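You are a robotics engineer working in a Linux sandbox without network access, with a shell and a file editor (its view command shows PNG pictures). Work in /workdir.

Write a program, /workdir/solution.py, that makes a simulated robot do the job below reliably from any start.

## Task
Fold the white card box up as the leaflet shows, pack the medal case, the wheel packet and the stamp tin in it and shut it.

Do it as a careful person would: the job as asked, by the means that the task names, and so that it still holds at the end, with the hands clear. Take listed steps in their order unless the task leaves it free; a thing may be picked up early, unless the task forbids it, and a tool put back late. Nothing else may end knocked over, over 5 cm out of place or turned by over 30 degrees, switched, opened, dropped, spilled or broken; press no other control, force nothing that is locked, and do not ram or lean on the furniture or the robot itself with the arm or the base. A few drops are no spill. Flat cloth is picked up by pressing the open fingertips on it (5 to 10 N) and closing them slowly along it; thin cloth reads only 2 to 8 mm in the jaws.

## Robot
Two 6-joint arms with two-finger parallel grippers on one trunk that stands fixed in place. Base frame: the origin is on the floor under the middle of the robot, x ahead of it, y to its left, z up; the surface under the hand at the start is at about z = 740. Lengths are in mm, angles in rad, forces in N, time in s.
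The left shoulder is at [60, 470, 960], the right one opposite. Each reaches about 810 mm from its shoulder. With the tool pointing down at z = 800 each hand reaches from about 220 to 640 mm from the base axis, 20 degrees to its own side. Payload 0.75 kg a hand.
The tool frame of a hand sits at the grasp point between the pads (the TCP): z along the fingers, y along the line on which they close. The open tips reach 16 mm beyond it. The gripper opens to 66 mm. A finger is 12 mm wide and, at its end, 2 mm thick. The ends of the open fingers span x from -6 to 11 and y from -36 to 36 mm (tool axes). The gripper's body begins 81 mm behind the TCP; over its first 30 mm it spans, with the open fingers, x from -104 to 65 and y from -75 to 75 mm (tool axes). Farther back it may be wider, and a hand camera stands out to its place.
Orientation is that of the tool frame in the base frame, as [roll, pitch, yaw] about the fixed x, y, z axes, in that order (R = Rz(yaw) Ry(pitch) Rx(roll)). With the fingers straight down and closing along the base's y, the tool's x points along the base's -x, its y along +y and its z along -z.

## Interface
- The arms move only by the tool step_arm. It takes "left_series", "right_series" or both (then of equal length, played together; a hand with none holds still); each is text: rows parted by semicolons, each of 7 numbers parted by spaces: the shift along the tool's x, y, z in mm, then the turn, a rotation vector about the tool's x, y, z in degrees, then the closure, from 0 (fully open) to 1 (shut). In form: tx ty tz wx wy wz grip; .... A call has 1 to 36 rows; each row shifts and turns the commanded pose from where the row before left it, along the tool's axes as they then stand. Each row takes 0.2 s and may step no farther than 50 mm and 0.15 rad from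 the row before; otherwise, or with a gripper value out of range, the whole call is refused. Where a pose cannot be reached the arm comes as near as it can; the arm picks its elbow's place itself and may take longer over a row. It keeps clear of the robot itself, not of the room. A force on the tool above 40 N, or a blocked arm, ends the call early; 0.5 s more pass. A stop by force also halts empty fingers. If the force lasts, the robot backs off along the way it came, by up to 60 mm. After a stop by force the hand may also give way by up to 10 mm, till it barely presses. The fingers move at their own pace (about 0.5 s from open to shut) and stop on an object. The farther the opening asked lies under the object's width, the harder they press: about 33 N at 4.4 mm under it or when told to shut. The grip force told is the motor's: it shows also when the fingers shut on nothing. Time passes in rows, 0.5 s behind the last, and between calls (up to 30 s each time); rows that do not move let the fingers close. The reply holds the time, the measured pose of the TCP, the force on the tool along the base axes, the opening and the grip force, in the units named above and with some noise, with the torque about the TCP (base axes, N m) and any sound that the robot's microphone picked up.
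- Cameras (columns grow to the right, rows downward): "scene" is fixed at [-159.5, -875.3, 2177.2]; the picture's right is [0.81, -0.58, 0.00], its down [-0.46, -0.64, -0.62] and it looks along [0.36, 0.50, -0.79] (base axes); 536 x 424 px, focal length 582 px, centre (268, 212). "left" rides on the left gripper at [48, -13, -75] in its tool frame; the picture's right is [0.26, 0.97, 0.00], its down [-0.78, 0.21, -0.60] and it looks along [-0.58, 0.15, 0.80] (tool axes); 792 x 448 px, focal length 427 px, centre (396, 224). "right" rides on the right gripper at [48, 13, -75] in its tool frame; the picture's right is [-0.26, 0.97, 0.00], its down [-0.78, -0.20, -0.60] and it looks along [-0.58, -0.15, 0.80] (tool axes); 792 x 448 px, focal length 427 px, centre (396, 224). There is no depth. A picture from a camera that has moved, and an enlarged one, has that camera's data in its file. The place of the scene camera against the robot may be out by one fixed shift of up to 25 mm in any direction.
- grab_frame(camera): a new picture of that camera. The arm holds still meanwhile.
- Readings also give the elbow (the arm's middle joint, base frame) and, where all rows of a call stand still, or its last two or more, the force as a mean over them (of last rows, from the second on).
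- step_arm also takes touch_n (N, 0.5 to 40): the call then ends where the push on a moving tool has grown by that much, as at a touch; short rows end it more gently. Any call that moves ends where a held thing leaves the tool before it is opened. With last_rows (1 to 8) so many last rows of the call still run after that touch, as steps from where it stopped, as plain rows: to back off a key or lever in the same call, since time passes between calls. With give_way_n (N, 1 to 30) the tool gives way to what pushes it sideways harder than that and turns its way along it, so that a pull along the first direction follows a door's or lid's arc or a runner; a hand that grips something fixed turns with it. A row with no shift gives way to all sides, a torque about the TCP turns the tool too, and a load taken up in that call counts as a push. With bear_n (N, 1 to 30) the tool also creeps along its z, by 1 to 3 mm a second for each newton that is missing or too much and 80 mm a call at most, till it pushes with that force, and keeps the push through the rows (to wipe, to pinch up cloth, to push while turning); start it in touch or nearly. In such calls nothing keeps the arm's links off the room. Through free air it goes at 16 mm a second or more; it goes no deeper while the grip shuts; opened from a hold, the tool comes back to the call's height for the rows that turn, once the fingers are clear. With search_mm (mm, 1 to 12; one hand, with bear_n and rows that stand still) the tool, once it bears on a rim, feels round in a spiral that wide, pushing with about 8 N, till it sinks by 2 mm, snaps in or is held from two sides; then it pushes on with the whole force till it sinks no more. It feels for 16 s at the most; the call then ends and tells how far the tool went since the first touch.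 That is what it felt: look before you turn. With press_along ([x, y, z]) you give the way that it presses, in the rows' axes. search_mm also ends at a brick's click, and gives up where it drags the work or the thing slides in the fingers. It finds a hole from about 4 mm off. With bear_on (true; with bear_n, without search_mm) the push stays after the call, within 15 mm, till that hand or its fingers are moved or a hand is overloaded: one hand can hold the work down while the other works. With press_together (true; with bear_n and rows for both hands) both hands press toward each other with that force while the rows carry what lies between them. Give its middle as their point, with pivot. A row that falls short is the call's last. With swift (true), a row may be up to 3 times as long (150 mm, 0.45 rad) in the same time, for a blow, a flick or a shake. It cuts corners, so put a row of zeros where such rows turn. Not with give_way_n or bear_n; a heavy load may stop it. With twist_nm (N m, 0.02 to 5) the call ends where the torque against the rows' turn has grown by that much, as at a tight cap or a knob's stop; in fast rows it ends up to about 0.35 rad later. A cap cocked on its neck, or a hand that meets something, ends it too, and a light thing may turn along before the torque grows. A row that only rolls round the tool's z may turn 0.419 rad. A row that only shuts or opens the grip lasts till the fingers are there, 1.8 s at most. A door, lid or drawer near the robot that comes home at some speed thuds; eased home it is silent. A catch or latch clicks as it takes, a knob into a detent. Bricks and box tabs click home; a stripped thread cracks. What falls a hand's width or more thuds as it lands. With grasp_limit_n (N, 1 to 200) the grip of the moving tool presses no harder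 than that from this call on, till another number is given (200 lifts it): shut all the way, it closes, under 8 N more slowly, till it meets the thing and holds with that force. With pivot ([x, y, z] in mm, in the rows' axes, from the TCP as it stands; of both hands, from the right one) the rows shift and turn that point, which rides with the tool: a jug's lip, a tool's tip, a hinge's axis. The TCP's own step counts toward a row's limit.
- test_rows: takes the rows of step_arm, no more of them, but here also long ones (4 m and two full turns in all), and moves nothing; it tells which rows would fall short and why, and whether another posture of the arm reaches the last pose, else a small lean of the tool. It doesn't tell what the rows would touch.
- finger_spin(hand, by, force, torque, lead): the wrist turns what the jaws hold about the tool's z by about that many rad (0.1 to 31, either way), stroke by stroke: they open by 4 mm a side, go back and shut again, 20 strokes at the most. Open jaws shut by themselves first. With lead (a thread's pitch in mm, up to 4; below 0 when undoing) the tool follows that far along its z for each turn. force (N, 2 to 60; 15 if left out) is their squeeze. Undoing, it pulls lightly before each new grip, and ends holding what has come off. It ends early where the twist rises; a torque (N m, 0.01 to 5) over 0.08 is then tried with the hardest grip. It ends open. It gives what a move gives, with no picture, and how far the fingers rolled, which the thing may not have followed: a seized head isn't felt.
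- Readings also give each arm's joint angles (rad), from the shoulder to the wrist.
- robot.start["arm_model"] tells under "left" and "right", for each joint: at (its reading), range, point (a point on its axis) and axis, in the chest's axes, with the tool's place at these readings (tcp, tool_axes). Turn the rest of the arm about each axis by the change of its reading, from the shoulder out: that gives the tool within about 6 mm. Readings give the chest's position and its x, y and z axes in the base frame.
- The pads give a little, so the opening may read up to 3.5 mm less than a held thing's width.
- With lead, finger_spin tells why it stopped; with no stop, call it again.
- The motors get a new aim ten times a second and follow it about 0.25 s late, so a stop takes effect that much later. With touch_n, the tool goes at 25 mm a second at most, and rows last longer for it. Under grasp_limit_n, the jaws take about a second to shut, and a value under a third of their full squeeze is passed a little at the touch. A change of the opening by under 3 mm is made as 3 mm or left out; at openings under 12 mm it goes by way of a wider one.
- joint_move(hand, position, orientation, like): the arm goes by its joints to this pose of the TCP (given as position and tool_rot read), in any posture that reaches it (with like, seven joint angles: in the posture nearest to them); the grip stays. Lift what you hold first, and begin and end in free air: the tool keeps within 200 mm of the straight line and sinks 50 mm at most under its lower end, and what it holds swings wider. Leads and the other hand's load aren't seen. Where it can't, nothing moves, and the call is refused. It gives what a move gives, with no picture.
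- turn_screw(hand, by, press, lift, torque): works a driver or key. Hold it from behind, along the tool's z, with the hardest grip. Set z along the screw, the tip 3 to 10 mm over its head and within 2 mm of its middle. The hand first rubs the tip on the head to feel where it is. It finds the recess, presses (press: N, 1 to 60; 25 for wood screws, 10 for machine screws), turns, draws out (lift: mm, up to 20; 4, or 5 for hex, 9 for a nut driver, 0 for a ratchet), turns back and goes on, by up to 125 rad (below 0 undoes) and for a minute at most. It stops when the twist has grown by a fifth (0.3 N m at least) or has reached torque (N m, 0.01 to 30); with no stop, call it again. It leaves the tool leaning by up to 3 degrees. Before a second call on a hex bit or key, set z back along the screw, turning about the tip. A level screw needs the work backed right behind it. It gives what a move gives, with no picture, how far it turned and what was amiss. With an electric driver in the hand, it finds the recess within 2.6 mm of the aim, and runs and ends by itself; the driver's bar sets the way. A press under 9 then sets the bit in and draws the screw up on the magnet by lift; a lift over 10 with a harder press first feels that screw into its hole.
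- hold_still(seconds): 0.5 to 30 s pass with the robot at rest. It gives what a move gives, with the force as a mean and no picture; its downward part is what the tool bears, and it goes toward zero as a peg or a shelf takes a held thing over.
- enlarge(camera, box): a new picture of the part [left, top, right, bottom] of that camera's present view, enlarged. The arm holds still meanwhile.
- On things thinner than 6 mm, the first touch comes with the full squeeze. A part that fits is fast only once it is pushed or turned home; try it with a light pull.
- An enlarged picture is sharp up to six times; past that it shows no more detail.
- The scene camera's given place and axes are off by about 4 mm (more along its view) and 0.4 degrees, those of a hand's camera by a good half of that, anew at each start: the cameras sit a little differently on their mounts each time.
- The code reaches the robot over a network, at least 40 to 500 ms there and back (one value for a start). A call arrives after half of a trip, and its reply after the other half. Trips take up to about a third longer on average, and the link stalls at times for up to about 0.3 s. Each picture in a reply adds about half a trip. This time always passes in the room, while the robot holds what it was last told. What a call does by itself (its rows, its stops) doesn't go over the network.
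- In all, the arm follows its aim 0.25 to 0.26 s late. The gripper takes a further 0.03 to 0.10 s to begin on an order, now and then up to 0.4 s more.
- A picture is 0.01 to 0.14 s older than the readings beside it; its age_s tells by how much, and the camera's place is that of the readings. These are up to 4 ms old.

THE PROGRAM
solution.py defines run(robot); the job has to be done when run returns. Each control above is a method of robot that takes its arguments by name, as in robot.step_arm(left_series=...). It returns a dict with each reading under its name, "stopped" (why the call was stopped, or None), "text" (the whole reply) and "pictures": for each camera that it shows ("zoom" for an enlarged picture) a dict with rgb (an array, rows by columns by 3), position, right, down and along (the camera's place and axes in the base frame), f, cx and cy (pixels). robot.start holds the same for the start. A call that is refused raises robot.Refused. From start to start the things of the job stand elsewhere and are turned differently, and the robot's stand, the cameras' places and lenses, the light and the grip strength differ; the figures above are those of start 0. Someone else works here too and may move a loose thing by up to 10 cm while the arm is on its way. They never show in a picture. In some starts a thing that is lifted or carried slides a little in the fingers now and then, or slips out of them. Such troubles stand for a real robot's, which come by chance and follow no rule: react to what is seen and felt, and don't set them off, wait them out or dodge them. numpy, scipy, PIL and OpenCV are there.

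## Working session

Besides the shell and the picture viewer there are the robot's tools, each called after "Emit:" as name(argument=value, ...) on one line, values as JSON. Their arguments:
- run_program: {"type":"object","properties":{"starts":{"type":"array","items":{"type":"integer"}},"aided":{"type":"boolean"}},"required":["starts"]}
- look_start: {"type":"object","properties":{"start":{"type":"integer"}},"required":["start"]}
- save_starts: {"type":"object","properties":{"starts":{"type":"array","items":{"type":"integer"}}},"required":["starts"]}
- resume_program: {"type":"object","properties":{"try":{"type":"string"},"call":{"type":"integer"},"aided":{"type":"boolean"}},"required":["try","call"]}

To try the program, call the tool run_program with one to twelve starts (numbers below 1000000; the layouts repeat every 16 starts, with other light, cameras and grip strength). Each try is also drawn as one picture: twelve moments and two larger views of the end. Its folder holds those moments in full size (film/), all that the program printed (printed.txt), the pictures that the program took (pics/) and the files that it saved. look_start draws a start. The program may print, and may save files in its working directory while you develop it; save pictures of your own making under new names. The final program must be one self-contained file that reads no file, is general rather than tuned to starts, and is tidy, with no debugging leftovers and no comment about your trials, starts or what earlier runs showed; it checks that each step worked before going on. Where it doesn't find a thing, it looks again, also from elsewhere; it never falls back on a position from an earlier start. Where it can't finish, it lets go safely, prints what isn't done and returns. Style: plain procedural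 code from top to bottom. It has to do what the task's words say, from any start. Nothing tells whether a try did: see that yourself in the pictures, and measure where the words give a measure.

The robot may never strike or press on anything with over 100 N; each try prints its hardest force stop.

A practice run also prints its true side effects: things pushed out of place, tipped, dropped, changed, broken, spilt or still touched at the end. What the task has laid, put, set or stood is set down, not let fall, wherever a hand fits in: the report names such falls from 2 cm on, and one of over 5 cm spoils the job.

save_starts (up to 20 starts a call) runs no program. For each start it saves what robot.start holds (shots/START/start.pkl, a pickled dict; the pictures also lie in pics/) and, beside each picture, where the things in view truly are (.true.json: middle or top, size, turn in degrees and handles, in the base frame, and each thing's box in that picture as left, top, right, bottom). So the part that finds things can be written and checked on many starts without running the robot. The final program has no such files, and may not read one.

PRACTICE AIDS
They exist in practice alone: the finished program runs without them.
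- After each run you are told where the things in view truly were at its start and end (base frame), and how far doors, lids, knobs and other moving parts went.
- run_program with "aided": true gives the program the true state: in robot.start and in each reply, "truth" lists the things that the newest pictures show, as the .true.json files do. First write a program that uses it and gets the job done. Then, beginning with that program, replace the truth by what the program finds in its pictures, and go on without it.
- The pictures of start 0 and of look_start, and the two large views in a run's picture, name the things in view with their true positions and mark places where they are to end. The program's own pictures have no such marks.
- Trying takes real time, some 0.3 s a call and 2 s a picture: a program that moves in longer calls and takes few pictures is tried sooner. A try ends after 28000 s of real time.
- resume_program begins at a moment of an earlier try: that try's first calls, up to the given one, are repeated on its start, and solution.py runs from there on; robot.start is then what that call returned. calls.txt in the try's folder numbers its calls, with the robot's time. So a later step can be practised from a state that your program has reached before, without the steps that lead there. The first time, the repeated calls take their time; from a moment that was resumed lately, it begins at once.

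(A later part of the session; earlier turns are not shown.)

Emit:
resume_program(try="009_start15", call=52, aided=true)

```text
start 15: the program ran to its end; ended at 160 s after 17 calls; force stops 1, the hardest at 40 N; side effects: sale box is still touched; sale box inner is still touched; picture: runs/018_start15/film.png
truly, at the start (base frame, mm): white card box middle [417.0, 15.0, 741.0], turned 21.0 degrees; medal case middle [570.0, -329.0, 750.0], turned -107.0 degrees; white card box inside top [416.0, 17.0, 743.0], turned 21.0 degrees; wheel packet middle [283.0, 394.0, 750.0], turned -119.0 degrees; stamp tin middle [459.0, -278.0, 749.0], turned -36.0 degrees; white card box back wall middle [379.0, 114.0, 741.0], turned to -0.0 degrees (shut 90.0, open 0.0); white card box left back ear middle [276.0, 73.0, 741.0], turned to 0.0 degrees (shut 90.0, open 0.0); white card box left front ear middle [353.0, -125.0, 741.0], turned to -0.0 degrees (shut 90.0, open 0.0); white card box lid middle [342.0, 207.0, 741.0], turned to 0.0 degrees (shut 90.0, open 0.0); white card box left lid wing middle [248.0, 174.0, 741.0], turned to 0.0 degrees (shut 90.0, open 0.0); white card box left side middle [314.0, -25.0, 741.0], turned to 0.0 degrees (shut 90.0, open 0.0); white card box front wall middle [455.0, -83.0, 741.0], turned to -0.0 degrees (shut 90.0, open 0.0); white card box right back ear middle [482.0, 153.0, 741.0], turned to 0.0 degrees (shut 90.0, open 0.0); white card box wall top middle [465.0, -109.0, 741.0], turned to -0.0 degrees (shut 90.0, open 0.0); white card box inner wall middle [475.0, -134.0, 741.0], turned to 0.0 degrees (shut 90.0, open 0.0); white card box right lid wing middle [435.0, 247.0, 741.0], turned to 0.0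 degrees (shut 90.0, open 0.0)
truly, at the end (base frame, mm): white card box middle [431.0, -3.0, 741.0], turned 21.0 degrees; medal case middle [570.0, -329.0, 750.0], turned -107.0 degrees; white card box inside top [431.0, -2.0, 743.0], turned 21.0 degrees; wheel packet middle [283.0, 394.0, 750.0], turned -119.0 degrees; stamp tin middle [459.0, -278.0, 749.0], turned -36.0 degrees; white card box inner wall middle [486.0, -148.0, 767.0], turned to 11.6 degrees (shut 90.0, open 0.0); white card box back wall middle [394.0, 96.0, 742.0], turned to 0.0 degrees (shut 90.0, open 0.0); white card box wall top middle [478.0, -127.0, 752.0], turned to 12.5 degrees (shut 90.0, open 0.0); white card box front wall middle [469.0, -102.0, 746.0], turned to 11.3 degrees (shut 90.0, open 0.0); white card box left side middle [328.0, -43.0, 742.0], turned to 0.0 degrees (shut 90.0, open 0.0); white card box right side middle [535.0, 36.0, 742.0], turned to 0.0 degrees (shut 90.0, open 0.0); white card box left back ear middle [291.0, 56.0, 742.0], turned to 0.0 degrees (shut 90.0, open 0.0); white card box right back ear middle [497.0, 134.0, 742.0], turned to 0.2 degrees (shut 90.0, open 0.0); white card box left front ear middle [366.0, -143.0, 742.0], turned to 0.0 degrees (shut 90.0, open 0.0); white card box right front ear middle [573.0, -65.0, 742.0], turned to 0.0 degrees (shut 90.0, open 0.0); white card box lid middle [358.0, 190.0, 742.0], turned to -0.0 degrees (shut 90.0, open 0.0)
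truly, parts that move: white card box back wall turns from 90 (shut) to 0 (open) degrees: -0 at the start, -0 to 0.1 on the way, 0 at the end; white card box left back ear turns from 90 (shut) to 0 (open) degrees: 0 at the start, 0 to 0 on the way, 0 at the end; white card box left front ear turns from 90 (shut) to 0 (open) degrees: -0 at the start, -0 to -0 on the way, 0 at the end; white card box lid turns from 90 (shut) to 0 (open) degrees: 0 at the start, -0.1 to 0 on the way, -0 at the end; white card box left lid wing turns from 90 (shut) to 0 (open) degrees: 0 at the start, 0 to 0 on the way, 0 at the end; white card box left side turns from 90 (shut) to 0 (open) degrees: 0 at the start, 0 to 0 on the way, 0 at the end; white card box front wall turns from 90 (shut) to 0 (open) degrees: -0 at the start, -0 to 11.3 on the way, 11.3 at the end; white card box right back ear turns from 90 (shut) to 0 (open) degrees: 0 at the start, 0 to 0.2 on the way, 0.2 at the end
[hold] t=136 l tip [-0.5 45.2  4.2] err [-0.5  0.3  0.2] F [ 4. -7. 27.] op 66 sq 0| box [417, 15, 741] 21 tilt 0 
[down] t=143 r tip [   0.7 -176.4   26.2] err [ 0.6 -0.3 -1.8] F [-15.  -3.  24.] op 63 sq 0| box [417, 15, 741] 21 tilt 0 
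[drag -8] t=145 l tip [-0.1 44.8  3.9] err [0.  7.5 0. ] F [-8. 20. 34.] op 66 sq 0| r tip [   0.8 -176.6   26. ] err [ 0.7 -0.5 -2. ] F [-15.  -3.  24.] op 63 sq 0| box [417, 15, 741] 21 tilt 0 
[drag -14] t=146 l tip [ 0.2 42.5  4.1] err [0. 0. 0.] F [ 3. -6.  2.] op 66 sq 0| r tip [   0.6 -176.1   27.5] err [ 0.5  0.  -0.6] F [-5. -0.  5.] op 65 sq 0| box [419, 13, 741] 21 tilt 0  STOP stopped in row 2 (left hand): the force on the tool passed its limit at 40 N (the readings are from after the stop); the commanded pose is now the measured one
[drag -20] t=149 l tip [ 2.2 35.2  4.5] err [2.4 9.7 0.6] F [-5. 18. 26.] op 66 sq 0| r tip [   0.6 -176.    27.7] err [ 0.5 -0.  -0.4] F [-4.  0.  2.] op 66 sq 0| box [422, 8, 741] 21 tilt 0 
[drag -26] t=150 l tip [ 3.6 30.4  4.2] err [ 3.7 10.9  0.4] F [-6. 20. 27.] op 66 sq 0| r tip [   0.9 -177.2   27.9] err [ 0.8 -1.2 -0.2] F [-4.  0.  2.] op 66 sq 0| box [425, 4, 741] 21 tilt 0 
[drag -32] t=152 l tip [ 5.1 25.8  4.1] err [ 5.3 12.3  0.3] F [-7. 21. 27.] op 66 sq 0| r tip [   2.1 -181.2   27.8] err [ 1.9 -5.2 -0.3] F [-5. -2.  3.] op 66 sq 0| box [428, 1, 741] 21 tilt 0 
[drag -40] t=154 l tip [ 7.  20.5  4.3] err [ 7.1 15.   0.5] F [-8. 24. 28.] op 65 sq 0| r tip [   3.2 -185.2   27.6] err [ 3.  -9.1 -0.5] F [-4. -3.  3.] op 66 sq 0| box [430, -3, 741] 21 tilt 0 
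[lift 2] t=156 r tip [   3.2 -184.2   39.5] err [ 3.  -8.3 10.3] F [  2. -11.  -7.] op 66 sq 0| box [431, -3, 741] 21 tilt 0 front=2 inner=4 top=4
[lift 6] t=157 r tip [   3.7 -181.9   51.9] err [ 3.6 -6.  18.6] F [  7. -10.  -6.] op 66 sq 0| box [431, -3, 741] 21 tilt 0 front=5 inner=8 top=8
[lift 12] t=158 r tip [   3.7 -180.3   57.7] err [ 3.6 -4.4 18.4] F [ 3. -9. -6.] op 66 sq 0| box [431, -3, 741] 21 tilt 0 front=8 inner=9 top=10
[lift 20] t=160 r tip [   3.8 -176.    67.6] err [ 3.8 -0.2 20.2] F [10. -8. -6.] op 66 sq 0| box [431, -3, 741] 21 tilt 0 front=11 inner=12 top=12
```

```bash
cd /workdir/dev; cat > x4.py <<'P'
def run(robot):
    load(robot)
    X=vec(1,0,0); Y=vec(0,1,0)
    hold=lambda z,f=0,fy=0: at((-75,-30,z),lean(20,-90),-X,66,vec(0,fy,-f))
    go('left',hold(60)); 
    move('left',hold(12)); move('left',hold(4),hold(4,18),step=3); say('hold','left')
    zr=lean(50,90); sg=1
    pad=lambda y,z,f=(0,0): padpose((-106,y,z),zr,sg*UP,66,-sg,vec(0,*f))
    go('right',pad(-146,60))
    move('right',pad(-146,12)); move('right',pad(-146,0),step=3); say('down','right')
    move('right',pad(-139,0,(6,0)),step=3); say('push','right')
    def arc(a,r=60.4,f=4): a=np.radians(a); return pad(-78.2-r*np.cos(a),1+r*np.sin(a),(f*np.cos(a),-f*np.sin(a)))
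    for a in(5,15,30,45): move('right',arc(a),step=4); say('arc %d'%a,'right')
    snap(60,(-106,-120,0))
    move('right',arc(45,60,0),pad(-135,45),pad(-150,30)); say('off','right'); still(3); say('3s')
    move('right',pad(-150,4),pad(-120,4),step=5); say('under','right')
    move('right',arc(60,40,0),step=5); say('60','right')
    move('right',pad(-140,10),step=5); say('off','right')
    snap(60,(-106,-120,0)); save('a')
    savelog()
P
./mk.sh x4.py 009 cal; python3 dry.py
```

```text
dry ok 34.00000000000001resume 009_start15 ['52', '126.4', 's', 'step_arm'] 126.4
```

Emit:
resume_program(try="009_start15", call=52, aided=true)

```text
start 15: the program ran to its end; ended at 166 s after 18 calls; force stops 0; side effects: sale box is still touched; sale box left side is still touched; picture: runs/019_start15/film.png
truly, at the start (base frame, mm): white card box middle [417.0, 15.0, 741.0], turned 21.0 degrees; medal case middle [570.0, -329.0, 750.0], turned -107.0 degrees; white card box inside top [416.0, 17.0, 743.0], turned 21.0 degrees; wheel packet middle [283.0, 394.0, 750.0], turned -119.0 degrees; stamp tin middle [459.0, -278.0, 749.0], turned -36.0 degrees; white card box back wall middle [379.0, 114.0, 741.0], turned to -0.0 degrees (shut 90.0, open 0.0); white card box left back ear middle [276.0, 73.0, 741.0], turned to 0.0 degrees (shut 90.0, open 0.0); white card box left front ear middle [353.0, -125.0, 741.0], turned to -0.0 degrees (shut 90.0, open 0.0); white card box lid middle [342.0, 207.0, 741.0], turned to 0.0 degrees (shut 90.0, open 0.0); white card box left lid wing middle [248.0, 174.0, 741.0], turned to 0.0 degrees (shut 90.0, open 0.0); white card box left side middle [314.0, -25.0, 741.0], turned to 0.0 degrees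 (shut 90.0, open 0.0); white card box front wall middle [455.0, -83.0, 741.0], turned to -0.0 degrees (shut 90.0, open 0.0); white card box right back ear middle [482.0, 153.0, 741.0], turned to 0.0 degrees (shut 90.0, open 0.0); white card box wall top middle [465.0, -109.0, 741.0], turned to -0.0 degrees (shut 90.0, open 0.0); white card box inner wall middle [475.0, -134.0, 741.0], turned to 0.0 degrees (shut 90.0, open 0.0); white card box right lid wing middle [435.0, 247.0, 741.0], turned to 0.0 degrees (shut 90.0, open 0.0)
truly, at the end (base frame, mm): white card box middle [417.0, 15.0, 741.0], turned 21.0 degrees; medal case middle [570.0, -329.0, 750.0], turned -107.0 degrees; white card box inside top [417.0, 17.0, 743.0], turned 21.0 degrees; wheel packet middle [283.0, 394.0, 750.0], turned -119.0 degrees; stamp tin middle [459.0, -278.0, 749.0], turned -36.0 degrees; white card box left side middle [314.0, -25.0, 741.0], turned to -0.0 degrees (shut 90.0, open 0.0); white card box left front ear middle [353.0, -125.0, 742.0], turned to 0.0 degrees (shut 90.0, open 0.0); white card box front wall middle [455.0, -84.0, 742.0], turned to 0.0 degrees (shut 90.0, open 0.0); white card box wall top middle [465.0, -109.0, 742.0], turned to -0.0 degrees (shut 90.0, open 0.0); white card box inner wall middle [475.0, -134.0, 742.0], turned to -0.0 degrees (shut 90.0, open 0.0); white card box left back ear middle [276.0, 73.0, 742.0], turned to 0.0 degrees (shut 90.0, open 0.0); white card box back wall middle [379.0, 114.0, 741.0], turned to 0.0 degrees (shut 90.0, open 0.0); white card box right side middle [520.0, 55.0, 741.0], turned to 0.0 degrees (shut 90.0, open 0.0); white card box right front ear middle [559.0, -45.0, 742.0], turned to 0.0 degrees (shut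 90.0, open 0.0); white card box right back ear middle [482.0, 153.0, 741.0], turned to 0.0 degrees (shut 90.0, open 0.0); white card box left lid wing middle [248.0, 174.0, 741.0], turned to 0.0 degrees (shut 90.0, open 0.0)
truly, parts that move: white card box back wall turns from 90 (shut) to 0 (open) degrees: -0 at the start, -0 to -0 on the way, 0 at the end; white card box left back ear turns from 90 (shut) to 0 (open) degrees: 0 at the start, 0 to 0 on the way, 0 at the end; white card box left front ear turns from 90 (shut) to 0 (open) degrees: -0 at the start, -0 to 0.4 on the way, 0 at the end; white card box lid turns from 90 (shut) to 0 (open) degrees: 0 at the start, 0 to 0 on the way, 0 at the end; white card box left lid wing turns from 90 (shut) to 0 (open) degrees: 0 at the start, 0 to 0 on the way, 0 at the end; white card box left side turns from 90 (shut) to 0 (open) degrees: 0 at the start, 0 to 0 on the way, -0 at the end; white card box front wall turns from 90 (shut) to 0 (open) degrees: -0 at the start, -0 to -0 on the way, 0 at the end; white card box right back ear turns from 90 (shut) to 0 (open) degrees: 0 at the start, 0 to 0 on the way, 0 at the end
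[hold] t=136 l tip [-75.3 -30.8   4.2] err [-0.3 -0.8  0.2] F [ 2. -9. 21.] op 66 sq 0| box [417, 15, 741] 21 tilt 0 
[down] t=143 r tip [-104.9 -124.7   26.3] err [0.9 0.2 1.1] F [-7. -2.  6.] op 66 sq 0| box [417, 15, 741] 21 tilt 0 
[push] t=145 r tip [-105.1 -116.5   27.8] err [0.9 1.2 2.4] F [-5. -7.  4.] op 66 sq 0| box [417, 15, 741] 21 tilt 0 
[arc 5] t=146 r tip [-110.8 -106.2   32.1] err [-4.4 10.8  0.4] F [ 8.  2. -9.] op 66 sq 0| box [417, 15, 741] 21 tilt 0 
[arc 15] t=147 r tip [-111.8 -106.4   41.8] err [-5.4  8.9 -0.1] F [ 8.  2. -8.] op 66 sq 0| box [417, 15, 741] 21 tilt 0 
[arc 30] t=149 r tip [-112.  -101.1   54.4] err [-5.7  8.2 -2.1] F [ 8.  3. -8.] op 66 sq 0| box [417, 15, 741] 21 tilt 0 
[arc 45] t=150 r tip [-110.3  -93.2   67.2] err [-4.   6.5 -1.8] F [ 1.  0. -8.] op 66 sq 0| box [417, 15, 741] 21 tilt 0 
[off] t=153 r tip [-106.3 -128.1   56.4] err [-0.3  0.7  1.1] F [1. 1. 3.] op 66 sq 0| box [417, 15, 741] 21 tilt 0 
[3s] t=157 box [417, 15, 741] 21 tilt 0 
[under] t=160 r tip [-104.7  -99.1   31.3] err [ 1.2 -0.3  2.1] F [-7. -2.  3.] op 66 sq 0| box [417, 15, 741] 21 tilt 0 
[60] t=162 r tip [-105.6  -78.2   61.6] err [ 0.3 -1.2  0.7] F [ 1. -0. -7.] op 66 sq 0| box [417, 15, 741] 21 tilt 0 
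[off] t=165 r tip [-107.3 -118.4   35.8] err [-1.4  0.4  0.6] F [-1.  1.  2.] op 66 sq 0| box [417, 15, 741] 21 tilt 0 
saved a 165.2
```

```bash
cd /workdir/dev; sed -i "s/move('right',pad(-146,12)); move('right',pad(-146,0),step=3)/move('right',pad(-146,12)); move('right',pad(-146,0,(0,-3)),step=3)/; s/move('right',pad(-139,0,(6,0)),step=3); say('push','right')/move('right',pad(-139,0,(9,-5)),step=3); say('push','right')/; s/r=60.4,f=4/r=60.4,f=6/" x4.py; ./mk.sh x4.py 009 cal; python3 dry.py
```

```text
dry ok 34.2resume 009_start15 ['52', '126.4', 's', 'step_arm'] 126.4
```

Emit:
resume_program(try="009_start15", call=52, aided=true)

```text
start 15: the program ran to its end; ended at 166 s after 18 calls; force stops 0; side effects: sale box is still touched; sale box left side is still touched; picture: runs/020_start15/film.png
truly, at the start (base frame, mm): white card box middle [417.0, 15.0, 741.0], turned 21.0 degrees; medal case middle [570.0, -329.0, 750.0], turned -107.0 degrees; white card box inside top [416.0, 17.0, 743.0], turned 21.0 degrees; wheel packet middle [283.0, 394.0, 750.0], turned -119.0 degrees; stamp tin middle [459.0, -278.0, 749.0], turned -36.0 degrees; white card box back wall middle [379.0, 114.0, 741.0], turned to -0.0 degrees (shut 90.0, open 0.0); white card box left back ear middle [276.0, 73.0, 741.0], turned to 0.0 degrees (shut 90.0, open 0.0); white card box left front ear middle [353.0, -125.0, 741.0], turned to -0.0 degrees (shut 90.0, open 0.0); white card box lid middle [342.0, 207.0, 741.0], turned to 0.0 degrees (shut 90.0, open 0.0); white card box left lid wing middle [248.0, 174.0, 741.0], turned to 0.0 degrees (shut 90.0, open 0.0); white card box left side middle [314.0, -25.0, 741.0], turned to 0.0 degrees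 (shut 90.0, open 0.0); white card box front wall middle [455.0, -83.0, 741.0], turned to -0.0 degrees (shut 90.0, open 0.0); white card box right back ear middle [482.0, 153.0, 741.0], turned to 0.0 degrees (shut 90.0, open 0.0); white card box wall top middle [465.0, -109.0, 741.0], turned to -0.0 degrees (shut 90.0, open 0.0); white card box inner wall middle [475.0, -134.0, 741.0], turned to 0.0 degrees (shut 90.0, open 0.0); white card box right lid wing middle [435.0, 247.0, 741.0], turned to 0.0 degrees (shut 90.0, open 0.0)
truly, at the end (base frame, mm): white card box middle [417.0, 15.0, 741.0], turned 21.0 degrees; medal case middle [570.0, -329.0, 750.0], turned -107.0 degrees; white card box inside top [417.0, 17.0, 743.0], turned 21.0 degrees; wheel packet middle [283.0, 394.0, 750.0], turned -119.0 degrees; stamp tin middle [459.0, -278.0, 749.0], turned -36.0 degrees; white card box left side middle [314.0, -25.0, 741.0], turned to -0.0 degrees (shut 90.0, open 0.0); white card box left front ear middle [353.0, -125.0, 742.0], turned to 0.2 degrees (shut 90.0, open 0.0); white card box front wall middle [456.0, -84.0, 741.0], turned to 0.0 degrees (shut 90.0, open 0.0); white card box wall top middle [465.0, -109.0, 742.0], turned to -0.0 degrees (shut 90.0, open 0.0); white card box inner wall middle [475.0, -134.0, 742.0], turned to -0.0 degrees (shut 90.0, open 0.0); white card box left back ear middle [276.0, 73.0, 742.0], turned to 0.0 degrees (shut 90.0, open 0.0); white card box back wall middle [379.0, 114.0, 741.0], turned to 0.0 degrees (shut 90.0, open 0.0); white card box right side middle [520.0, 55.0, 741.0], turned to 0.0 degrees (shut 90.0, open 0.0); white card box right front ear middle [559.0, -45.0, 742.0], turned to 0.0 degrees (shut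 90.0, open 0.0); white card box right back ear middle [482.0, 153.0, 741.0], turned to 0.0 degrees (shut 90.0, open 0.0); white card box left lid wing middle [248.0, 174.0, 742.0], turned to 0.0 degrees (shut 90.0, open 0.0)
truly, parts that move: white card box back wall turns from 90 (shut) to 0 (open) degrees: -0 at the start, -0 to -0 on the way, 0 at the end; white card box left back ear turns from 90 (shut) to 0 (open) degrees: 0 at the start, 0 to 0 on the way, 0 at the end; white card box left front ear turns from 90 (shut) to 0 (open) degrees: -0 at the start, -0 to 3.8 on the way, 0.2 at the end; white card box lid turns from 90 (shut) to 0 (open) degrees: 0 at the start, 0 to 0 on the way, 0 at the end; white card box left lid wing turns from 90 (shut) to 0 (open) degrees: 0 at the start, 0 to 0 on the way, 0 at the end; white card box left side turns from 90 (shut) to 0 (open) degrees: 0 at the start, 0 to 0 on the way, -0 at the end; white card box front wall turns from 90 (shut) to 0 (open) degrees: -0 at the start, -0 to -0 on the way, 0 at the end; white card box right back ear turns from 90 (shut) to 0 (open) degrees: 0 at the start, 0 to 0 on the way, 0 at the end
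[hold] t=136 l tip [-75.2 -30.8   4.2] err [-0.1 -0.8  0.2] F [ 2. -9. 21.] op 66 sq 0| box [417, 15, 741] 21 tilt 0 
[down] t=143 r tip [-105.5 -124.9   25.9] err [ 0.4 -0.1  0.7] F [-11.  -4.  12.] op 65 sq 0| box [417, 15, 741] 21 tilt 0 
[push] t=145 r tip [-104.1 -119.1   26.3] err [ 1.9 -1.3  1. ] F [ -4. -10.   9.] op 66 sq 0| box [417, 15, 741] 21 tilt 0 
[arc 5] t=146 r tip [-107.  -116.4   30.4] err [-0.8  0.7 -1.2] F [10. -4. -8.] op 66 sq 0| box [417, 15, 741] 21 tilt 0 front ear-=4
[arc 15] t=147 r tip [-115.6  -99.3   41.8] err [-9.  15.9 -0.3] F [ 8.  3. -8.] op 66 sq 0| box [417, 15, 741] 21 tilt 0 
[arc 30] t=149 r tip [-116.   -96.6   53.5] err [-9.5 12.7 -3.1] F [ 9.  1. -7.] op 66 sq 0| box [417, 15, 741] 21 tilt 0 
[arc 45] t=150 r tip [-113.5  -89.8   65.5] err [-7.1  9.9 -3.4] F [ 1. -0. -6.] op 66 sq 0| box [417, 15, 741] 21 tilt 0 
[off] t=153 r tip [-105.4 -128.2   55.8] err [0.5 0.6 0.5] F [2. 0. 3.] op 66 sq 0| box [417, 15, 741] 21 tilt 0 
[3s] t=157 box [417, 15, 741] 21 tilt 0 
[under] t=160 r tip [-104.7  -99.2   30.6] err [ 1.2 -0.3  1.4] F [-5. -2.  4.] op 66 sq 0| box [417, 15, 741] 21 tilt 0 
[60] t=163 r tip [-104.8  -77.6   62.2] err [ 1.2 -0.6  1.3] F [ 2.  1. -7.] op 66 sq 0| box [417, 15, 741] 21 tilt 0 
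[off] t=165 r tip [-106.1 -118.4   36.2] err [-0.1  0.3  0.9] F [2. 0. 2.] op 66 sq 0| box [417, 15, 741] 21 tilt 0 
saved a 165.4
```

```bash
cd /workdir/dev; cat >> dbg.py <<'P'
def tipb(h,finger=0):
    R,o=box_frame(state['box']); p,T=pose_now(h); return R.T@(p+TIP*T[:,2]+finger*state['reply'][h+'_opening']/2*T[:,1]-o)
def tpoint(name,x,y):
    Q,t=panel_frames(truth()[1])[name]; return Q@vec(x,y,-1.5)+t
P
cat > x4.py <<'P'
def run(robot):
    load(robot)
    X=vec(1,0,0); Y=vec(0,1,0)
    hold=lambda z,f=0,fy=0: at((0,-50,z),lean(30,-90),-X,66,vec(0,fy,-f))
    go('left',hold(60)); 
    move('left',hold(12)); move('left',hold(4),hold(4,18),step=3); say('hold','left')
    snap(60,(0,-150,0))
    for tilt,N,dn in((8,5,3),(8,11,3),(25,5,3),(25,11,3),(55,5,3),(55,11,3),(55,22,14),(25,22,14)):
        zr=lean(tilt,90)
        pad=lambda y,z,f=(0,0): padpose((0,y,z),zr,UP,66,-1,vec(0,*f))
        go('right',pad(-188,25))
        move('right',pad(-188,6),step=6); move('right',pad(-188,0,(0,-dn)),step=3); out=[]
        def rec(t): out.append('%s %s e%.1f'%(t,np.round(tipb('right',-1),1),tpoint('inner',0,-182.8)[2]))
        rec('dn')
        move('right',pad(-183,0,(N+dn*.8,-dn)),step=3); rec('push')
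        n=min(N,11)
        move('right',pad(-183,6,(n,0)),step=3); rec('l6'); still(3); rec('3s')
        move('right',pad(-182,16,(n,-1)),step=3); rec('l16');  still(3); rec('3s')
        move('right',pad(-190,16),step=3); rec('off')
        print(tilt,N,dn,' | '.join(out))
        move('right',pad(-188,25),pad(-170,15),pad(-170,3,(0,-4)),pad(-170,20))
    say('end')
P
./mk.sh x4.py 009 cal; python3 dry.py
```

```text
dry ok 146.60000000000002resume 009_start15 ['52', '126.4', 's', 'step_arm'] 126.4
```

Emit:
resume_program(try="009_start15", call=52, aided=true)

```text
start 15: the program ran to its end; ended at 303 s after 84 calls; force stops 0; side effects: none; picture: runs/021_start15/film.png
truly, at the start (base frame, mm): white card box middle [417.0, 15.0, 741.0], turned 21.0 degrees; medal case middle [570.0, -329.0, 750.0], turned -107.0 degrees; white card box inside top [416.0, 17.0, 743.0], turned 21.0 degrees; wheel packet middle [283.0, 394.0, 750.0], turned -119.0 degrees; stamp tin middle [459.0, -278.0, 749.0], turned -36.0 degrees; white card box back wall middle [379.0, 114.0, 741.0], turned to -0.0 degrees (shut 90.0, open 0.0); white card box left back ear middle [276.0, 73.0, 741.0], turned to 0.0 degrees (shut 90.0, open 0.0); white card box left front ear middle [353.0, -125.0, 741.0], turned to -0.0 degrees (shut 90.0, open 0.0); white card box lid middle [342.0, 207.0, 741.0], turned to 0.0 degrees (shut 90.0, open 0.0); white card box left lid wing middle [248.0, 174.0, 741.0], turned to 0.0 degrees (shut 90.0, open 0.0); white card box left side middle [314.0, -25.0, 741.0], turned to 0.0 degrees (shut 90.0, open 0.0); white card box front wall middle [455.0, -83.0, 741.0], turned to -0.0 degrees (shut 90.0, open 0.0); white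 card box right back ear middle [482.0, 153.0, 741.0], turned to 0.0 degrees (shut 90.0, open 0.0); white card box wall top middle [465.0, -109.0, 741.0], turned to -0.0 degrees (shut 90.0, open 0.0); white card box inner wall middle [475.0, -134.0, 741.0], turned to 0.0 degrees (shut 90.0, open 0.0); white card box right lid wing middle [435.0, 247.0, 741.0], turned to 0.0 degrees (shut 90.0, open 0.0)
truly, at the end (base frame, mm): white card box middle [377.0, 75.0, 742.0], turned 20.0 degrees; medal case middle [570.0, -329.0, 750.0], turned -107.0 degrees; white card box inside top [376.0, 77.0, 743.0], turned 20.0 degrees; wheel packet middle [276.0, 420.0, 750.0], turned -140.0 degrees; stamp tin middle [459.0, -278.0, 749.0], turned -36.0 degrees; white card box front wall middle [413.0, -24.0, 742.0], turned to 0.4 degrees (shut 90.0, open 0.0); white card box wall top middle [423.0, -50.0, 742.0], turned to 0.8 degrees (shut 90.0, open 0.0); white card box inner wall middle [432.0, -75.0, 743.0], turned to 0.9 degrees (shut 90.0, open 0.0); white card box right front ear middle [518.0, 12.0, 742.0], turned to 0.0 degrees (shut 90.0, open 0.0); white card box left front ear middle [310.0, -63.0, 742.0], turned to 0.1 degrees (shut 90.0, open 0.0); white card box right side middle [481.0, 113.0, 742.0], turned to 0.0 degrees (shut 90.0, open 0.0); white card box left side middle [273.0, 38.0, 742.0], turned to 0.1 degrees (shut 90.0, open 0.0); white card box back wall middle [341.0, 175.0, 741.0], turned to -0.0 degrees (shut 90.0, open 0.0); white card box right back ear middle [445.0, 212.0, 742.0], turned to 0.0 degrees (shut 90.0, open 0.0); white card box left back ear middle [237.0, 136.0, 742.0], turned to 0.0 degrees (shut 90.0, open 0.0); leaflet middle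 [720.0, -14.0, 873.0], turned -76.0 degrees
truly, parts that move: white card box back wall turns from 90 (shut) to 0 (open) degrees: -0 at the start, -0 to -0 on the way, -0 at the end; white card box left back ear turns from 90 (shut) to 0 (open) degrees: 0 at the start, 0 to 0 on the way, 0 at the end; white card box left front ear turns from 90 (shut) to 0 (open) degrees: -0 at the start, -0 to 0.1 on the way, 0.1 at the end; white card box lid turns from 90 (shut) to 0 (open) degrees: 0 at the start, 0 to 0 on the way, -0 at the end; white card box left lid wing turns from 90 (shut) to 0 (open) degrees: 0 at the start, 0 to 0 on the way, 0 at the end; white card box left side turns from 90 (shut) to 0 (open) degrees: 0 at the start, 0 to 0.1 on the way, 0.1 at the end; white card box front wall turns from 90 (shut) to 0 (open) degrees: -0 at the start, -0 to 5.1 on the way, 0.4 at the end; white card box right back ear turns from 90 (shut) to 0 (open) degrees: 0 at the start, 0 to 0 on the way, 0 at the end
[hold] t=136 l tip [ -0.4 -51.6   4.8] err [-0.3 -1.6  0.7] F [ 1. -2. 23.] op 66 sq 0| box [417, 15, 741] 21 tilt 0 
8 5 3 dn [  -2.  -188.2   -0.7] e0.0 | push [  -2.1 -182.4   -0.9] e0.0 | l6 [  -2.1 -182.8    1.2] e1.8 | 3s [  -2.  -182.7    1.2] e1.8 | l16 [  -1.8 -182.     9.1] e9.9 | 3s [  -1.7 -181.9    9.4] e10.2 | off [  -1.4 -191.8   11.7] e2.5
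8 11 3 dn [  -2.6 -189.2   -0.9] e2.2 | push [  -2.6 -181.9   -0.9] e2.1 | l6 [  -2.7 -181.8    0.9] e3.7 | 3s [  -2.7 -181.8    1. ] e3.7 | l16 [  -2.6 -181.    10.2] e12.9 | 3s [  -2.6 -181.    10.4] e13.1 | off [  -2.7 -192.9   11. ] e2.3
25 5 3 dn [  -2.6 -189.1    0.1] e2.3 | push [  -2.5 -181.8   -0.1] e2.0 | l6 [  -2.8 -181.9    2.8] e4.7 | 3s [  -2.8 -181.9    2.9] e4.7 | l16 [  -2.3 -181.2   11.3] e13.5 | 3s [  -2.3 -181.2   11.5] e13.6 | off [  -3.4 -191.1   10.9] e2.3
25 11 3 dn [  -2.8 -190.5   -0.1] e-0.0 | push [  -1.2 -181.5    0. ] e-0.0 | l6 [  -1.6 -182.1    1.8] e1.8 | 3s [  -1.6 -182.     1.9] e1.9 | l16 [  -1.4 -181.    12.1] e12.0 | 3s [  -1.4 -180.9   12.2] e12.2 | off [  -2.9 -192.5   10. ] e2.7
55 5 3 dn [   0.7 -189.4    0.6] e-0.0 | push [   1.  -185.     0.8] e-0.0 | l6 [  -3.5 -182.2    2. ] e-0.0 | 3s [  -3.5 -182.1    2.2] e-0.0 | l16 [  -3.3 -181.7   10.8] e8.4 | 3s [  -3.4 -181.7   10.8] e8.4 | off [  -3.8 -192.9   10.9] e3.2
55 11 3 dn [  -0.4 -189.7    0.6] e-0.0 | push [   0.2 -181.5    0.7] e0.2 | l6 [  -4.  -181.5    1.1] e0.2 | 3s [  -4.  -181.4    1.1] e0.2 | l16 [  -3.9 -180.3   10.7] e9.2 | 3s [  -3.9 -180.3   10.8] e9.2 | off [  -0.8 -191.1   14.1] e3.2
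55 22 14 dn [   1.2 -190.5    0.5] e-0.0 | push [   0.5 -184.5    1. ] e-0.0 | l6 [ -14.8 -133.2   11. ] e2.2 | 3s [ -13.7 -136.5   11.2] e2.2 | l16 [ -12.5 -135.8   21.9] e2.2 | 3s [ -12.5 -135.8   21.9] e2.2 | off [   4.1 -190.6   20.7] e2.2
25 22 14 dn [   1.9 -192.    -0. ] e2.2 | push [ -25.1 -108.6    0.2] e5.3 | l6 [ -11.  -134.3   13.8] e2.2 | 3s [ -11.  -134.3   13.9] e2.2 | l16 [  -9.1 -133.8   23.2] e2.2 | 3s [  -9.1 -133.8   23.2] e2.2 | off [   7.7 -192.3   22.6] e2.2
[end] t=303 box [377, 75, 742] 20 tilt 0
```

```bash
cd /workdir/dev; cat > x4.py <<'P'
def run(robot):
    load(robot)
    X=vec(1,0,0); Y=vec(0,1,0)
    hold=lambda z,f=0,fy=0: at((10,45,z),lean(35,-90),-X,66,vec(0,fy,-f))
    go('left',hold(60)); 
    move('left',hold(12)); move('left',hold(4),hold(4,20),step=3); say('hold','left')
    Q=rot_y(np.radians(-15)); zr=Q@lean(15,90)
    pad=lambda x,z,f=(0,0): padpose((x,-20,z),zr,Q@X,30,-1,vec(f[0],0,f[1]))
    def rec(t): print(t,np.round(tipb('right',-1),1),'F',np.round(rot_z(-state['box'][2])@state['reply']['right_ft_force']),truth()[1].get('side-'))
    def arc(a,r=48,f=9): a=np.radians(a); return pad(-86.6-r*np.cos(a)-1.5*np.sin(a),1.5+r*np.sin(a)-1.5*np.cos(a),(f*np.cos(a),-f*np.sin(a)))
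    go('right',pad(-140,60))
    move('right',pad(-140,6),step=6); move('right',pad(-140,0,(0,-3)),step=3); rec('dn')
    move('right',pad(-135,0,(11,-3)),step=3); rec('push')
    for a in(8,16,24,32,40,50): move('right',arc(a),step=3); rec('arc %d'%a)
    move('right',arc(50,48,0),arc(50,58,0),pad(-145,40),step=3); rec('off'); still(3); rec('3s')
    snap(100,(-100,0,0)); save('a')
P
./mk.sh x4.py 009 cal; python3 dry.py
```

```text
dry ok 30.70000000000001resume 009_start15 ['52', '126.4', 's', 'step_arm'] 126.4
```

Emit:
resume_program(try="009_start15", call=52, aided=true)

```text
start 15: the program ran to its end; ended at 162 s after 16 calls; force stops 0; side effects: sale box is still touched; picture: runs/022_start15/film.png
truly, at the start (base frame, mm): white card box middle [417.0, 15.0, 741.0], turned 21.0 degrees; medal case middle [570.0, -329.0, 750.0], turned -107.0 degrees; white card box inside top [416.0, 17.0, 743.0], turned 21.0 degrees; wheel packet middle [283.0, 394.0, 750.0], turned -119.0 degrees; stamp tin middle [459.0, -278.0, 749.0], turned -36.0 degrees; white card box back wall middle [379.0, 114.0, 741.0], turned to -0.0 degrees (shut 90.0, open 0.0); white card box left back ear middle [276.0, 73.0, 741.0], turned to 0.0 degrees (shut 90.0, open 0.0); white card box left front ear middle [353.0, -125.0, 741.0], turned to -0.0 degrees (shut 90.0, open 0.0); white card box lid middle [342.0, 207.0, 741.0], turned to 0.0 degrees (shut 90.0, open 0.0); white card box left lid wing middle [248.0, 174.0, 741.0], turned to 0.0 degrees (shut 90.0, open 0.0); white card box left side middle [314.0, -25.0, 741.0], turned to 0.0 degrees (shut 90.0, open 0.0); white card box front wall middle [455.0, -83.0, 741.0], turned to -0.0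 degrees (shut 90.0, open 0.0); white card box right back ear middle [482.0, 153.0, 741.0], turned to 0.0 degrees (shut 90.0, open 0.0); white card box wall top middle [465.0, -109.0, 741.0], turned to -0.0 degrees (shut 90.0, open 0.0); white card box inner wall middle [475.0, -134.0, 741.0], turned to 0.0 degrees (shut 90.0, open 0.0); white card box right lid wing middle [435.0, 247.0, 741.0], turned to 0.0 degrees (shut 90.0, open 0.0)
truly, at the end (base frame, mm): white card box middle [422.0, 19.0, 741.0], turned 23.0 degrees; medal case middle [570.0, -329.0, 750.0], turned -107.0 degrees; white card box inside top [422.0, 20.0, 743.0], turned 23.0 degrees; wheel packet middle [283.0, 394.0, 750.0], turned -119.0 degrees; stamp tin middle [459.0, -278.0, 749.0], turned -36.0 degrees; white card box back wall middle [382.0, 116.0, 742.0], turned to 0.0 degrees (shut 90.0, open 0.0); white card box left side middle [320.0, -24.0, 741.0], turned to 0.0 degrees (shut 90.0, open 0.0); white card box left front ear middle [361.0, -123.0, 742.0], turned to 0.0 degrees (shut 90.0, open 0.0); white card box right back ear middle [484.0, 158.0, 742.0], turned to 0.0 degrees (shut 90.0, open 0.0); white card box right side middle [525.0, 61.0, 742.0], turned to 0.0 degrees (shut 90.0, open 0.0); white card box left back ear middle [280.0, 73.0, 742.0], turned to 0.1 degrees (shut 90.0, open 0.0); white card box lid middle [343.0, 209.0, 742.0], turned to -0.0 degrees (shut 90.0, open 0.0); white card box front wall middle [463.0, -79.0, 742.0], turned to 0.0 degrees (shut 90.0, open 0.0); white card box right lid wing middle [435.0, 250.0, 742.0], turned to 0.0 degrees (shut 90.0, open 0.0); white card box wall top middle [473.0, -104.0, 742.0], turned to -0.0 degrees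 (shut 90.0, open 0.0); white card box right front ear middle [566.0, -38.0, 742.0], turned to 0.0 degrees (shut 90.0, open 0.0)
truly, parts that move: white card box back wall turns from 90 (shut) to 0 (open) degrees: -0 at the start, -0 to -0 on the way, 0 at the end; white card box left back ear turns from 90 (shut) to 0 (open) degrees: 0 at the start, 0 to 0.1 on the way, 0.1 at the end; white card box left front ear turns from 90 (shut) to 0 (open) degrees: -0 at the start, -0 to -0 on the way, 0 at the end; white card box lid turns from 90 (shut) to 0 (open) degrees: 0 at the start, 0 to 0 on the way, -0 at the end; white card box left lid wing turns from 90 (shut) to 0 (open) degrees: 0 at the start, 0 to 0 on the way, 0 at the end; white card box left side turns from 90 (shut) to 0 (open) degrees: 0 at the start, 0 to 9.5 on the way, 0 at the end; white card box front wall turns from 90 (shut) to 0 (open) degrees: -0 at the start, -0 to -0 on the way, 0 at the end; white card box right back ear turns from 90 (shut) to 0 (open) degrees: 0 at the start, 0 to 0 on the way, 0 at the end
[hold] t=136 l tip [10.4 42.2  5. ] err [ 0.4 -2.7  1. ] F [-1.  2. 23.] op 66 sq 0| box [417, 15, 741] 21 tilt 0 
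dn [-141.9  -18.9    0.7] F [-5. -4.  8.] 0.0
push [-127.7  -26.1    1.3] F [-17.  -6.   6.] 0.6
arc 8 [-126.5  -26.1    3.1] F [ 0.  5. -9.] 2.9
arc 16 [-126.1  -25.7    8.7] F [ -1.   4. -12.] 9.5
arc 24 [-111.9  -34.6   20.4] F [ 0.  0. -8.] -0.0
arc 32 [-111.5  -34.    24.8] F [ 1. -1. -8.] -0.0
arc 40 [-110.4  -32.4   28.9] F [-1.  0. -7.] 0.0
arc 50 [-109.   -31.8   32.1] F [-0. -0. -6.] 0.0
off [-144.8  -20.6   38.3] F [ 8.  6. -5.] 0.0
3s [-144.8  -20.6   38.3] F [ 8.  6. -6.] 0.0
saved a 161.5
```

```bash
cd /workdir/dev; cat > x4.py <<'P'
def run(robot):
    load(robot)
    X=vec(1,0,0); Y=vec(0,1,0)
    for h,z,pt in(('right',lean(10,90),(-160,-160,0)),('left',lean(35,-90),(170,230,0))):
        P=lambda zz,f=(0,0,0): at((pt[0],pt[1],zz),z,-X*SIDE[h],0,vec(*f))
        go(h,P(60)); move(h,P(8)); move(h,P(0),P(0,(0,0,-18)),step=3)
        for f in((0,0,-18),(5,0,-18),(9,0,-18),(-5,0,-18),(-9,0,-18),(0,5,-18),(0,9,-18),(0,-5,-18),(0,-9,-18),(0,0,-18),(0,0,-24),(0,0,-12)):
            move(h,P(0,f),P(0,f),P(0,f),P(0,f)); print(h[0],f,np.round(tipb(h),1),np.round(rot_z(-state['box'][2])@state['reply'][h+'_ft_force'],1))
        move(h,P(0),P(60))
    savelog()
P
./mk.sh x4.py 009 cal; python3 dry.py
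```

```text
dry ok 58.49999999999999resume 009_start15 ['52', '126.4', 's', 'step_arm'] 126.4
```

Emit:
resume_program(try="009_start15", call=52)

```text
start 15: the program ran to its end; ended at 193 s after 32 calls; force stops 0; side effects: none; picture: runs/023_start15/film.png
truly, at the start (base frame, mm): white card box middle [417.0, 15.0, 741.0], turned 21.0 degrees; medal case middle [570.0, -329.0, 750.0], turned -107.0 degrees; white card box inside top [416.0, 17.0, 743.0], turned 21.0 degrees; wheel packet middle [283.0, 394.0, 750.0], turned -119.0 degrees; stamp tin middle [459.0, -278.0, 749.0], turned -36.0 degrees; white card box back wall middle [379.0, 114.0, 741.0], turned to -0.0 degrees (shut 90.0, open 0.0); white card box left back ear middle [276.0, 73.0, 741.0], turned to 0.0 degrees (shut 90.0, open 0.0); white card box left front ear middle [353.0, -125.0, 741.0], turned to -0.0 degrees (shut 90.0, open 0.0); white card box lid middle [342.0, 207.0, 741.0], turned to 0.0 degrees (shut 90.0, open 0.0); white card box left lid wing middle [248.0, 174.0, 741.0], turned to 0.0 degrees (shut 90.0, open 0.0); white card box left side middle [314.0, -25.0, 741.0], turned to 0.0 degrees (shut 90.0, open 0.0); white card box front wall middle [455.0, -83.0, 741.0], turned to -0.0 degrees (shut 90.0, open 0.0); white card box right back ear middle [482.0, 153.0, 741.0], turned to 0.0 degrees (shut 90.0, open 0.0); white card box wall top middle [465.0, -109.0, 741.0], turned to -0.0 degrees (shut 90.0, open 0.0); white card box inner wall middle [475.0, -134.0, 741.0], turned to 0.0 degrees (shut 90.0, open 0.0); white card box right lid wing middle [435.0, 247.0, 741.0], turned to 0.0 degrees (shut 90.0, open 0.0)
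truly, at the end (base frame, mm): white card box middle [417.0, 15.0, 741.0], turned 21.0 degrees; medal case middle [570.0, -329.0, 750.0], turned -107.0 degrees; white card box inside top [416.0, 17.0, 743.0], turned 21.0 degrees; wheel packet middle [283.0, 394.0, 750.0], turned -119.0 degrees; stamp tin middle [459.0, -278.0, 749.0], turned -36.0 degrees; white card box right lid wing middle [435.0, 247.0, 741.0], turned to 0.0 degrees (shut 90.0, open 0.0); white card box left front ear middle [353.0, -125.0, 741.0], turned to -0.0 degrees (shut 90.0, open 0.0); white card box right back ear middle [482.0, 153.0, 741.0], turned to 0.0 degrees (shut 90.0, open 0.0); white card box inner wall middle [475.0, -134.0, 741.0], turned to 0.0 degrees (shut 90.0, open 0.0); white card box wall top middle [465.0, -109.0, 741.0], turned to -0.0 degrees (shut 90.0, open 0.0); white card box left side middle [314.0, -25.0, 741.0], turned to 0.0 degrees (shut 90.0, open 0.0); white card box lid middle [342.0, 207.0, 741.0], turned to 0.0 degrees (shut 90.0, open 0.0); white card box front wall middle [455.0, -83.0, 741.0], turned to -0.0 degrees (shut 90.0, open 0.0); white card box lid flap middle [308.0, 297.0, 741.0], turned to 0.0 degrees (shut 90.0, open 0.0); white card box back wall middle [379.0, 114.0, 741.0], turned to -0.0 degrees (shut 90.0, open 0.0); white card box right side middle [520.0, 55.0, 741.0], turned to 0.0 degrees (shut 90.0, open 0.0)
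truly, parts that move: white card box back wall turns from 90 (shut) to 0 (open) degrees: -0 at the start, -0 to -0 on the way, -0 at the end; white card box left back ear turns from 90 (shut) to 0 (open) degrees: 0 at the start, 0 to 0 on the way, 0 at the end; white card box left front ear turns from 90 (shut) to 0 (open) degrees: -0 at the start, -0 to -0 on the way, -0 at the end; white card box lid turns from 90 (shut) to 0 (open) degrees: 0 at the start, 0 to 0 on the way, 0 at the end; white card box left lid wing turns from 90 (shut) to 0 (open) degrees: 0 at the start, 0 to 0 on the way, 0 at the end; white card box left side turns from 90 (shut) to 0 (open) degrees: 0 at the start, 0 to 0 on the way, 0 at the end; white card box front wall turns from 90 (shut) to 0 (open) degrees: -0 at the start, -0 to -0 on the way, -0 at the end; white card box right back ear turns from 90 (shut) to 0 (open) degrees: 0 at the start, 0 to 0 on the way, 0 at the end
r (0, 0, -18) [-159.6 -158.6    0.2] [-0.6 -0.4 21.3]
r (5, 0, -18) [-159.4 -158.8    0.1] [-10.   -1.6  25.1]
r (9, 0, -18) [-159.3 -159.1    0.1] [-10.2   0.   25.9]
r (-5, 0, -18) [-159.6 -158.4    0.3] [11.8  3.2 18.1]
r (-9, 0, -18) [-159.8 -158.3    0.2] [14.3  2.6 16.9]
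r (0, 5, -18) [-159.6 -158.4    0.2] [ 4.1 -3.9 24.2]
r (0, 9, -18) [-159.6 -158.2    0.2] [ 3.6 -8.7 22.4]
r (0, -5, -18) [-160.  -159.     0.2] [ 2.6  6.  18.5]
r (0, -9, -18) [-160.1 -159.1   -0.2] [-3.4  8.9 19.6]
r (0, 0, -18) [-159.9 -158.6   -0.2] [-3.9 -0.1 20.4]
r (0, 0, -24) [-159.8 -158.6   -0.2] [ 3.3  0.3 27.6]
r (0, 0, -12) [-159.9 -158.7   -0. ] [-3.8 -1.9 16.4]
l (0, 0, -18) [171.1 228.5   2.2] [-5.7  3.7 25.7]
l (5, 0, -18) [171.1 228.3   1.9] [-7.9  2.7 27. ]
l (9, 0, -18) [171.2 228.2   1.7] [-19.    5.   30.2]
l (-5, 0, -18) [171.1 228.6   2.5] [-2.5  6.7 24.9]
l (-9, 0, -18) [171.  228.8   2.7] [10.4  3.1 22.3]
l (0, 5, -18) [171.  228.4   2.1] [-5.7 -0.8 26.8]
l (0, 9, -18) [170.9 228.2   2.3] [-4.9 -4.4 29.5]
l (0, -5, -18) [171.3 228.5   2.2] [-5.7 10.7 28. ]
l (0, -9, -18) [171.3 228.6   2.2] [-4.2 15.1 26.3]
l (0, 0, -18) [171.1 228.5   2.2] [-3.2  4.4 28.5]
l (0, 0, -24) [171.1 228.5   2.2] [-5.2  3.9 34.6]
l (0, 0, -12) [171.1 228.5   2. ] [-4.6  6.2 23.2]
```

```bash
cd /workdir/dev; cat > stiff.py <<'P'
import pickle,glob
from L import *
def jac(h,q):
    p,R=forward(h,q); J=np.zeros((6,6))
    for i in range(6):
        d=np.zeros(6); d[i]=1e-5; p1,R1=forward(h,q+d); J[:3,i]=(p1-p)/1e-5/1000; J[3:,i]=rot_vector(R1@R.T)/1e-5
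    return J
LOG=pickle.load(open(glob.glob('../runs/023*/log.pkl')[0],'rb'))
for h in HANDS:
    d=np.array([np.r_[np.degrees(q-qc),jac(h,q).T@np.r_[F,M],M] for hh,q,qc,F,M in LOG if hh==h][3:-1])
    for i in range(6):
        A=np.c_[d[:,i],np.ones(len(d))]; c=np.linalg.lstsq(A,d[:,6+i],rcond=None)[0]
        print(h,i,'Nm/rad %.0f zero at %.2f'%(c[0]*57.3,-c[1]/c[0]),'res %.2f'%np.std(A@c-d[:,6+i]),'range',d[:,i].min().round(2),d[:,i].max().round(2))
    if h=='left': print(d)
P
python3 stiff.py
```

```text
left 0 Nm/rad 74 zero at 0.09 res 0.42 range -2.93 3.14
left 1 Nm/rad 213 zero at 1.29 res 0.77 range -2.28 -1.04
left 2 Nm/rad 248 zero at 0.53 res 0.98 range -1.09 0.52
left 3 Nm/rad 66 zero at -0.13 res 0.25 range 0.12 1.5
left 4 Nm/rad 106 zero at -0.38 res 0.33 range -0.64 2.2
left 5 Nm/rad 3 zero at 0.41 res 0.07 range -0.67 0.59
[[  0.08  -1.67  -0.23   0.88   0.77  -0.27   0.47 -10.37  -3.15   1.02   2.15   0.02  -0.13  -0.06   0.04]
 [  1.67  -1.44   0.23   0.78   1.65  -0.38   1.78 -10.4   -2.59   0.9    3.03  -0.03  -0.19   0.23  -0.24]
 [  3.05  -1.3    0.52   0.12   2.2    0.46   4.49  -9.66   1.08   0.47   5.15   0.02  -0.37   0.27  -0.24]
 [ -1.47  -1.91  -0.82   0.5   -0.02   0.59  -1.76 -10.41  -3.62   0.94   1.     0.07   0.05  -0.24   0.26]
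 [ -2.83  -2.08  -1.09   1.1   -0.64  -0.04  -4.25 -11.76  -8.24   1.54  -0.87  -0.11  -0.07  -0.1   -0.08]
 [  1.79  -1.8   -0.58   0.84   1.15   0.39   2.22 -11.18  -4.15   1.48   2.9    0.01  -0.42   0.12  -0.16]
 [  3.14  -1.91  -0.8    1.08   1.43   0.43   3.28 -12.92  -5.78   1.83   3.08  -0.09  -0.28   0.1   -0.24]
 [ -1.6   -1.53  -0.02   0.44   0.48  -0.09  -1.86 -10.51  -2.03   0.55   1.99   0.08  -0.19   0.14  -0.04]
 [ -2.93  -1.44   0.19   0.18   0.2   -0.1   -3.91  -9.64  -1.37   0.04   1.     0.02   0.14   0.01   0.05]
 [  0.07  -1.65  -0.28   0.78   0.85  -0.28  -0.23 -11.94  -4.46   1.     2.    -0.19  -0.12   0.01  -0.27]
 [  0.06  -2.28  -0.5    1.5    1.04  -0.67   0.4  -14.36  -5.18   1.51   2.8   -0.    -0.29   0.09  -0.13]
 [  0.08  -1.04   0.08   0.54   0.52  -0.12  -0.55  -9.03  -2.3    0.58   1.8   -0.04  -0.1    0.07  -0.12]]
right 0 Nm/rad 71 zero at 0.04 res 0.23 range -2.82 2.9
right 1 Nm/rad 230 zero at 1.02 res 0.83 range -1.5 -0.5
right 2 Nm/rad 287 zero at 0.12 res 1.23 range -1.85 0.34
right 3 Nm/rad 48 zero at -0.15 res 0.28 range -0.64 1.19
right 4 Nm/rad 109 zero at 0.12 res 0.53 range -1.65 1.51
right 5 Nm/rad 2 zero at -3.11 res 0.07 range -0.59 0.49
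```

```bash
cd /workdir/dev; sed -i 's/STIFFNESS = vec(60, 265, 227, 78, 60, 20)/STIFFNESS = vec(72, 265, 240, 70, 70, 20)/' d_motion.py; cat > x4.py <<'P'
def run(robot):
    load(robot)
    X=vec(1,0,0); Y=vec(0,1,0)
    hold=lambda z,f=0,fy=0: at((-75,-10,z),lean(35,-90),-X,66,vec(0,fy,-f))
    go('left',hold(60)); 
    move('left',hold(12)); move('left',hold(4),hold(4,18),step=3); say('hold','left')
    zr=lean(22,90)
    pad=lambda y,z,f=(0,0): padpose((-106,y,z),zr,UP,30,-1,vec(0,*f))
    def rec(t): print(t,np.round(tipb('right',-1),1),'F',np.round(rot_z(-state['box'][2])@state['reply']['right_ft_force']),truth()[1].get('front ear-'))
    def arc(a,r=60.4,f=4,e=1.5): a=np.radians(a); return pad(-78.2-r*np.cos(a)-e*np.sin(a),1.5+r*np.sin(a)-e*np.cos(a),(f*np.cos(a),-f*np.sin(a)))
    go('right',pad(-144,60))
    move('right',pad(-144,6),step=6); move('right',pad(-144,0,(0,-3)),step=3); rec('dn')
    move('right',pad(-138.6,0,(7,-3)),step=3); rec('push')
    for a in(8,16,24,32,40,50): move('right',arc(a),step=3); rec('arc %d'%a)
    move('right',arc(50,60,0),arc(50,70,0),pad(-150,50),step=3); rec('off'); still(3); rec('3s')
    for a in(70,90,110,130):
        move('right',pad(-150,5),pad(-125,5),step=6); move('right',*[arc(b,35,0,2.5) for b in range(20,a+1,10)],step=5); rec('to %d'%a)
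        move('right',*[arc(b,35,0,2.5) for b in range(a,30,-10)],pad(-150,20),step=5); rec('off'); still(3); rec('3s')
    snap(100,(-100,-100,0)); save('a')
P
./mk.sh x4.py 009 cal; python3 dry.py
```

```text
dry ok 87.7resume 009_start15 ['52', '126.4', 's', 'step_arm'] 126.4
```

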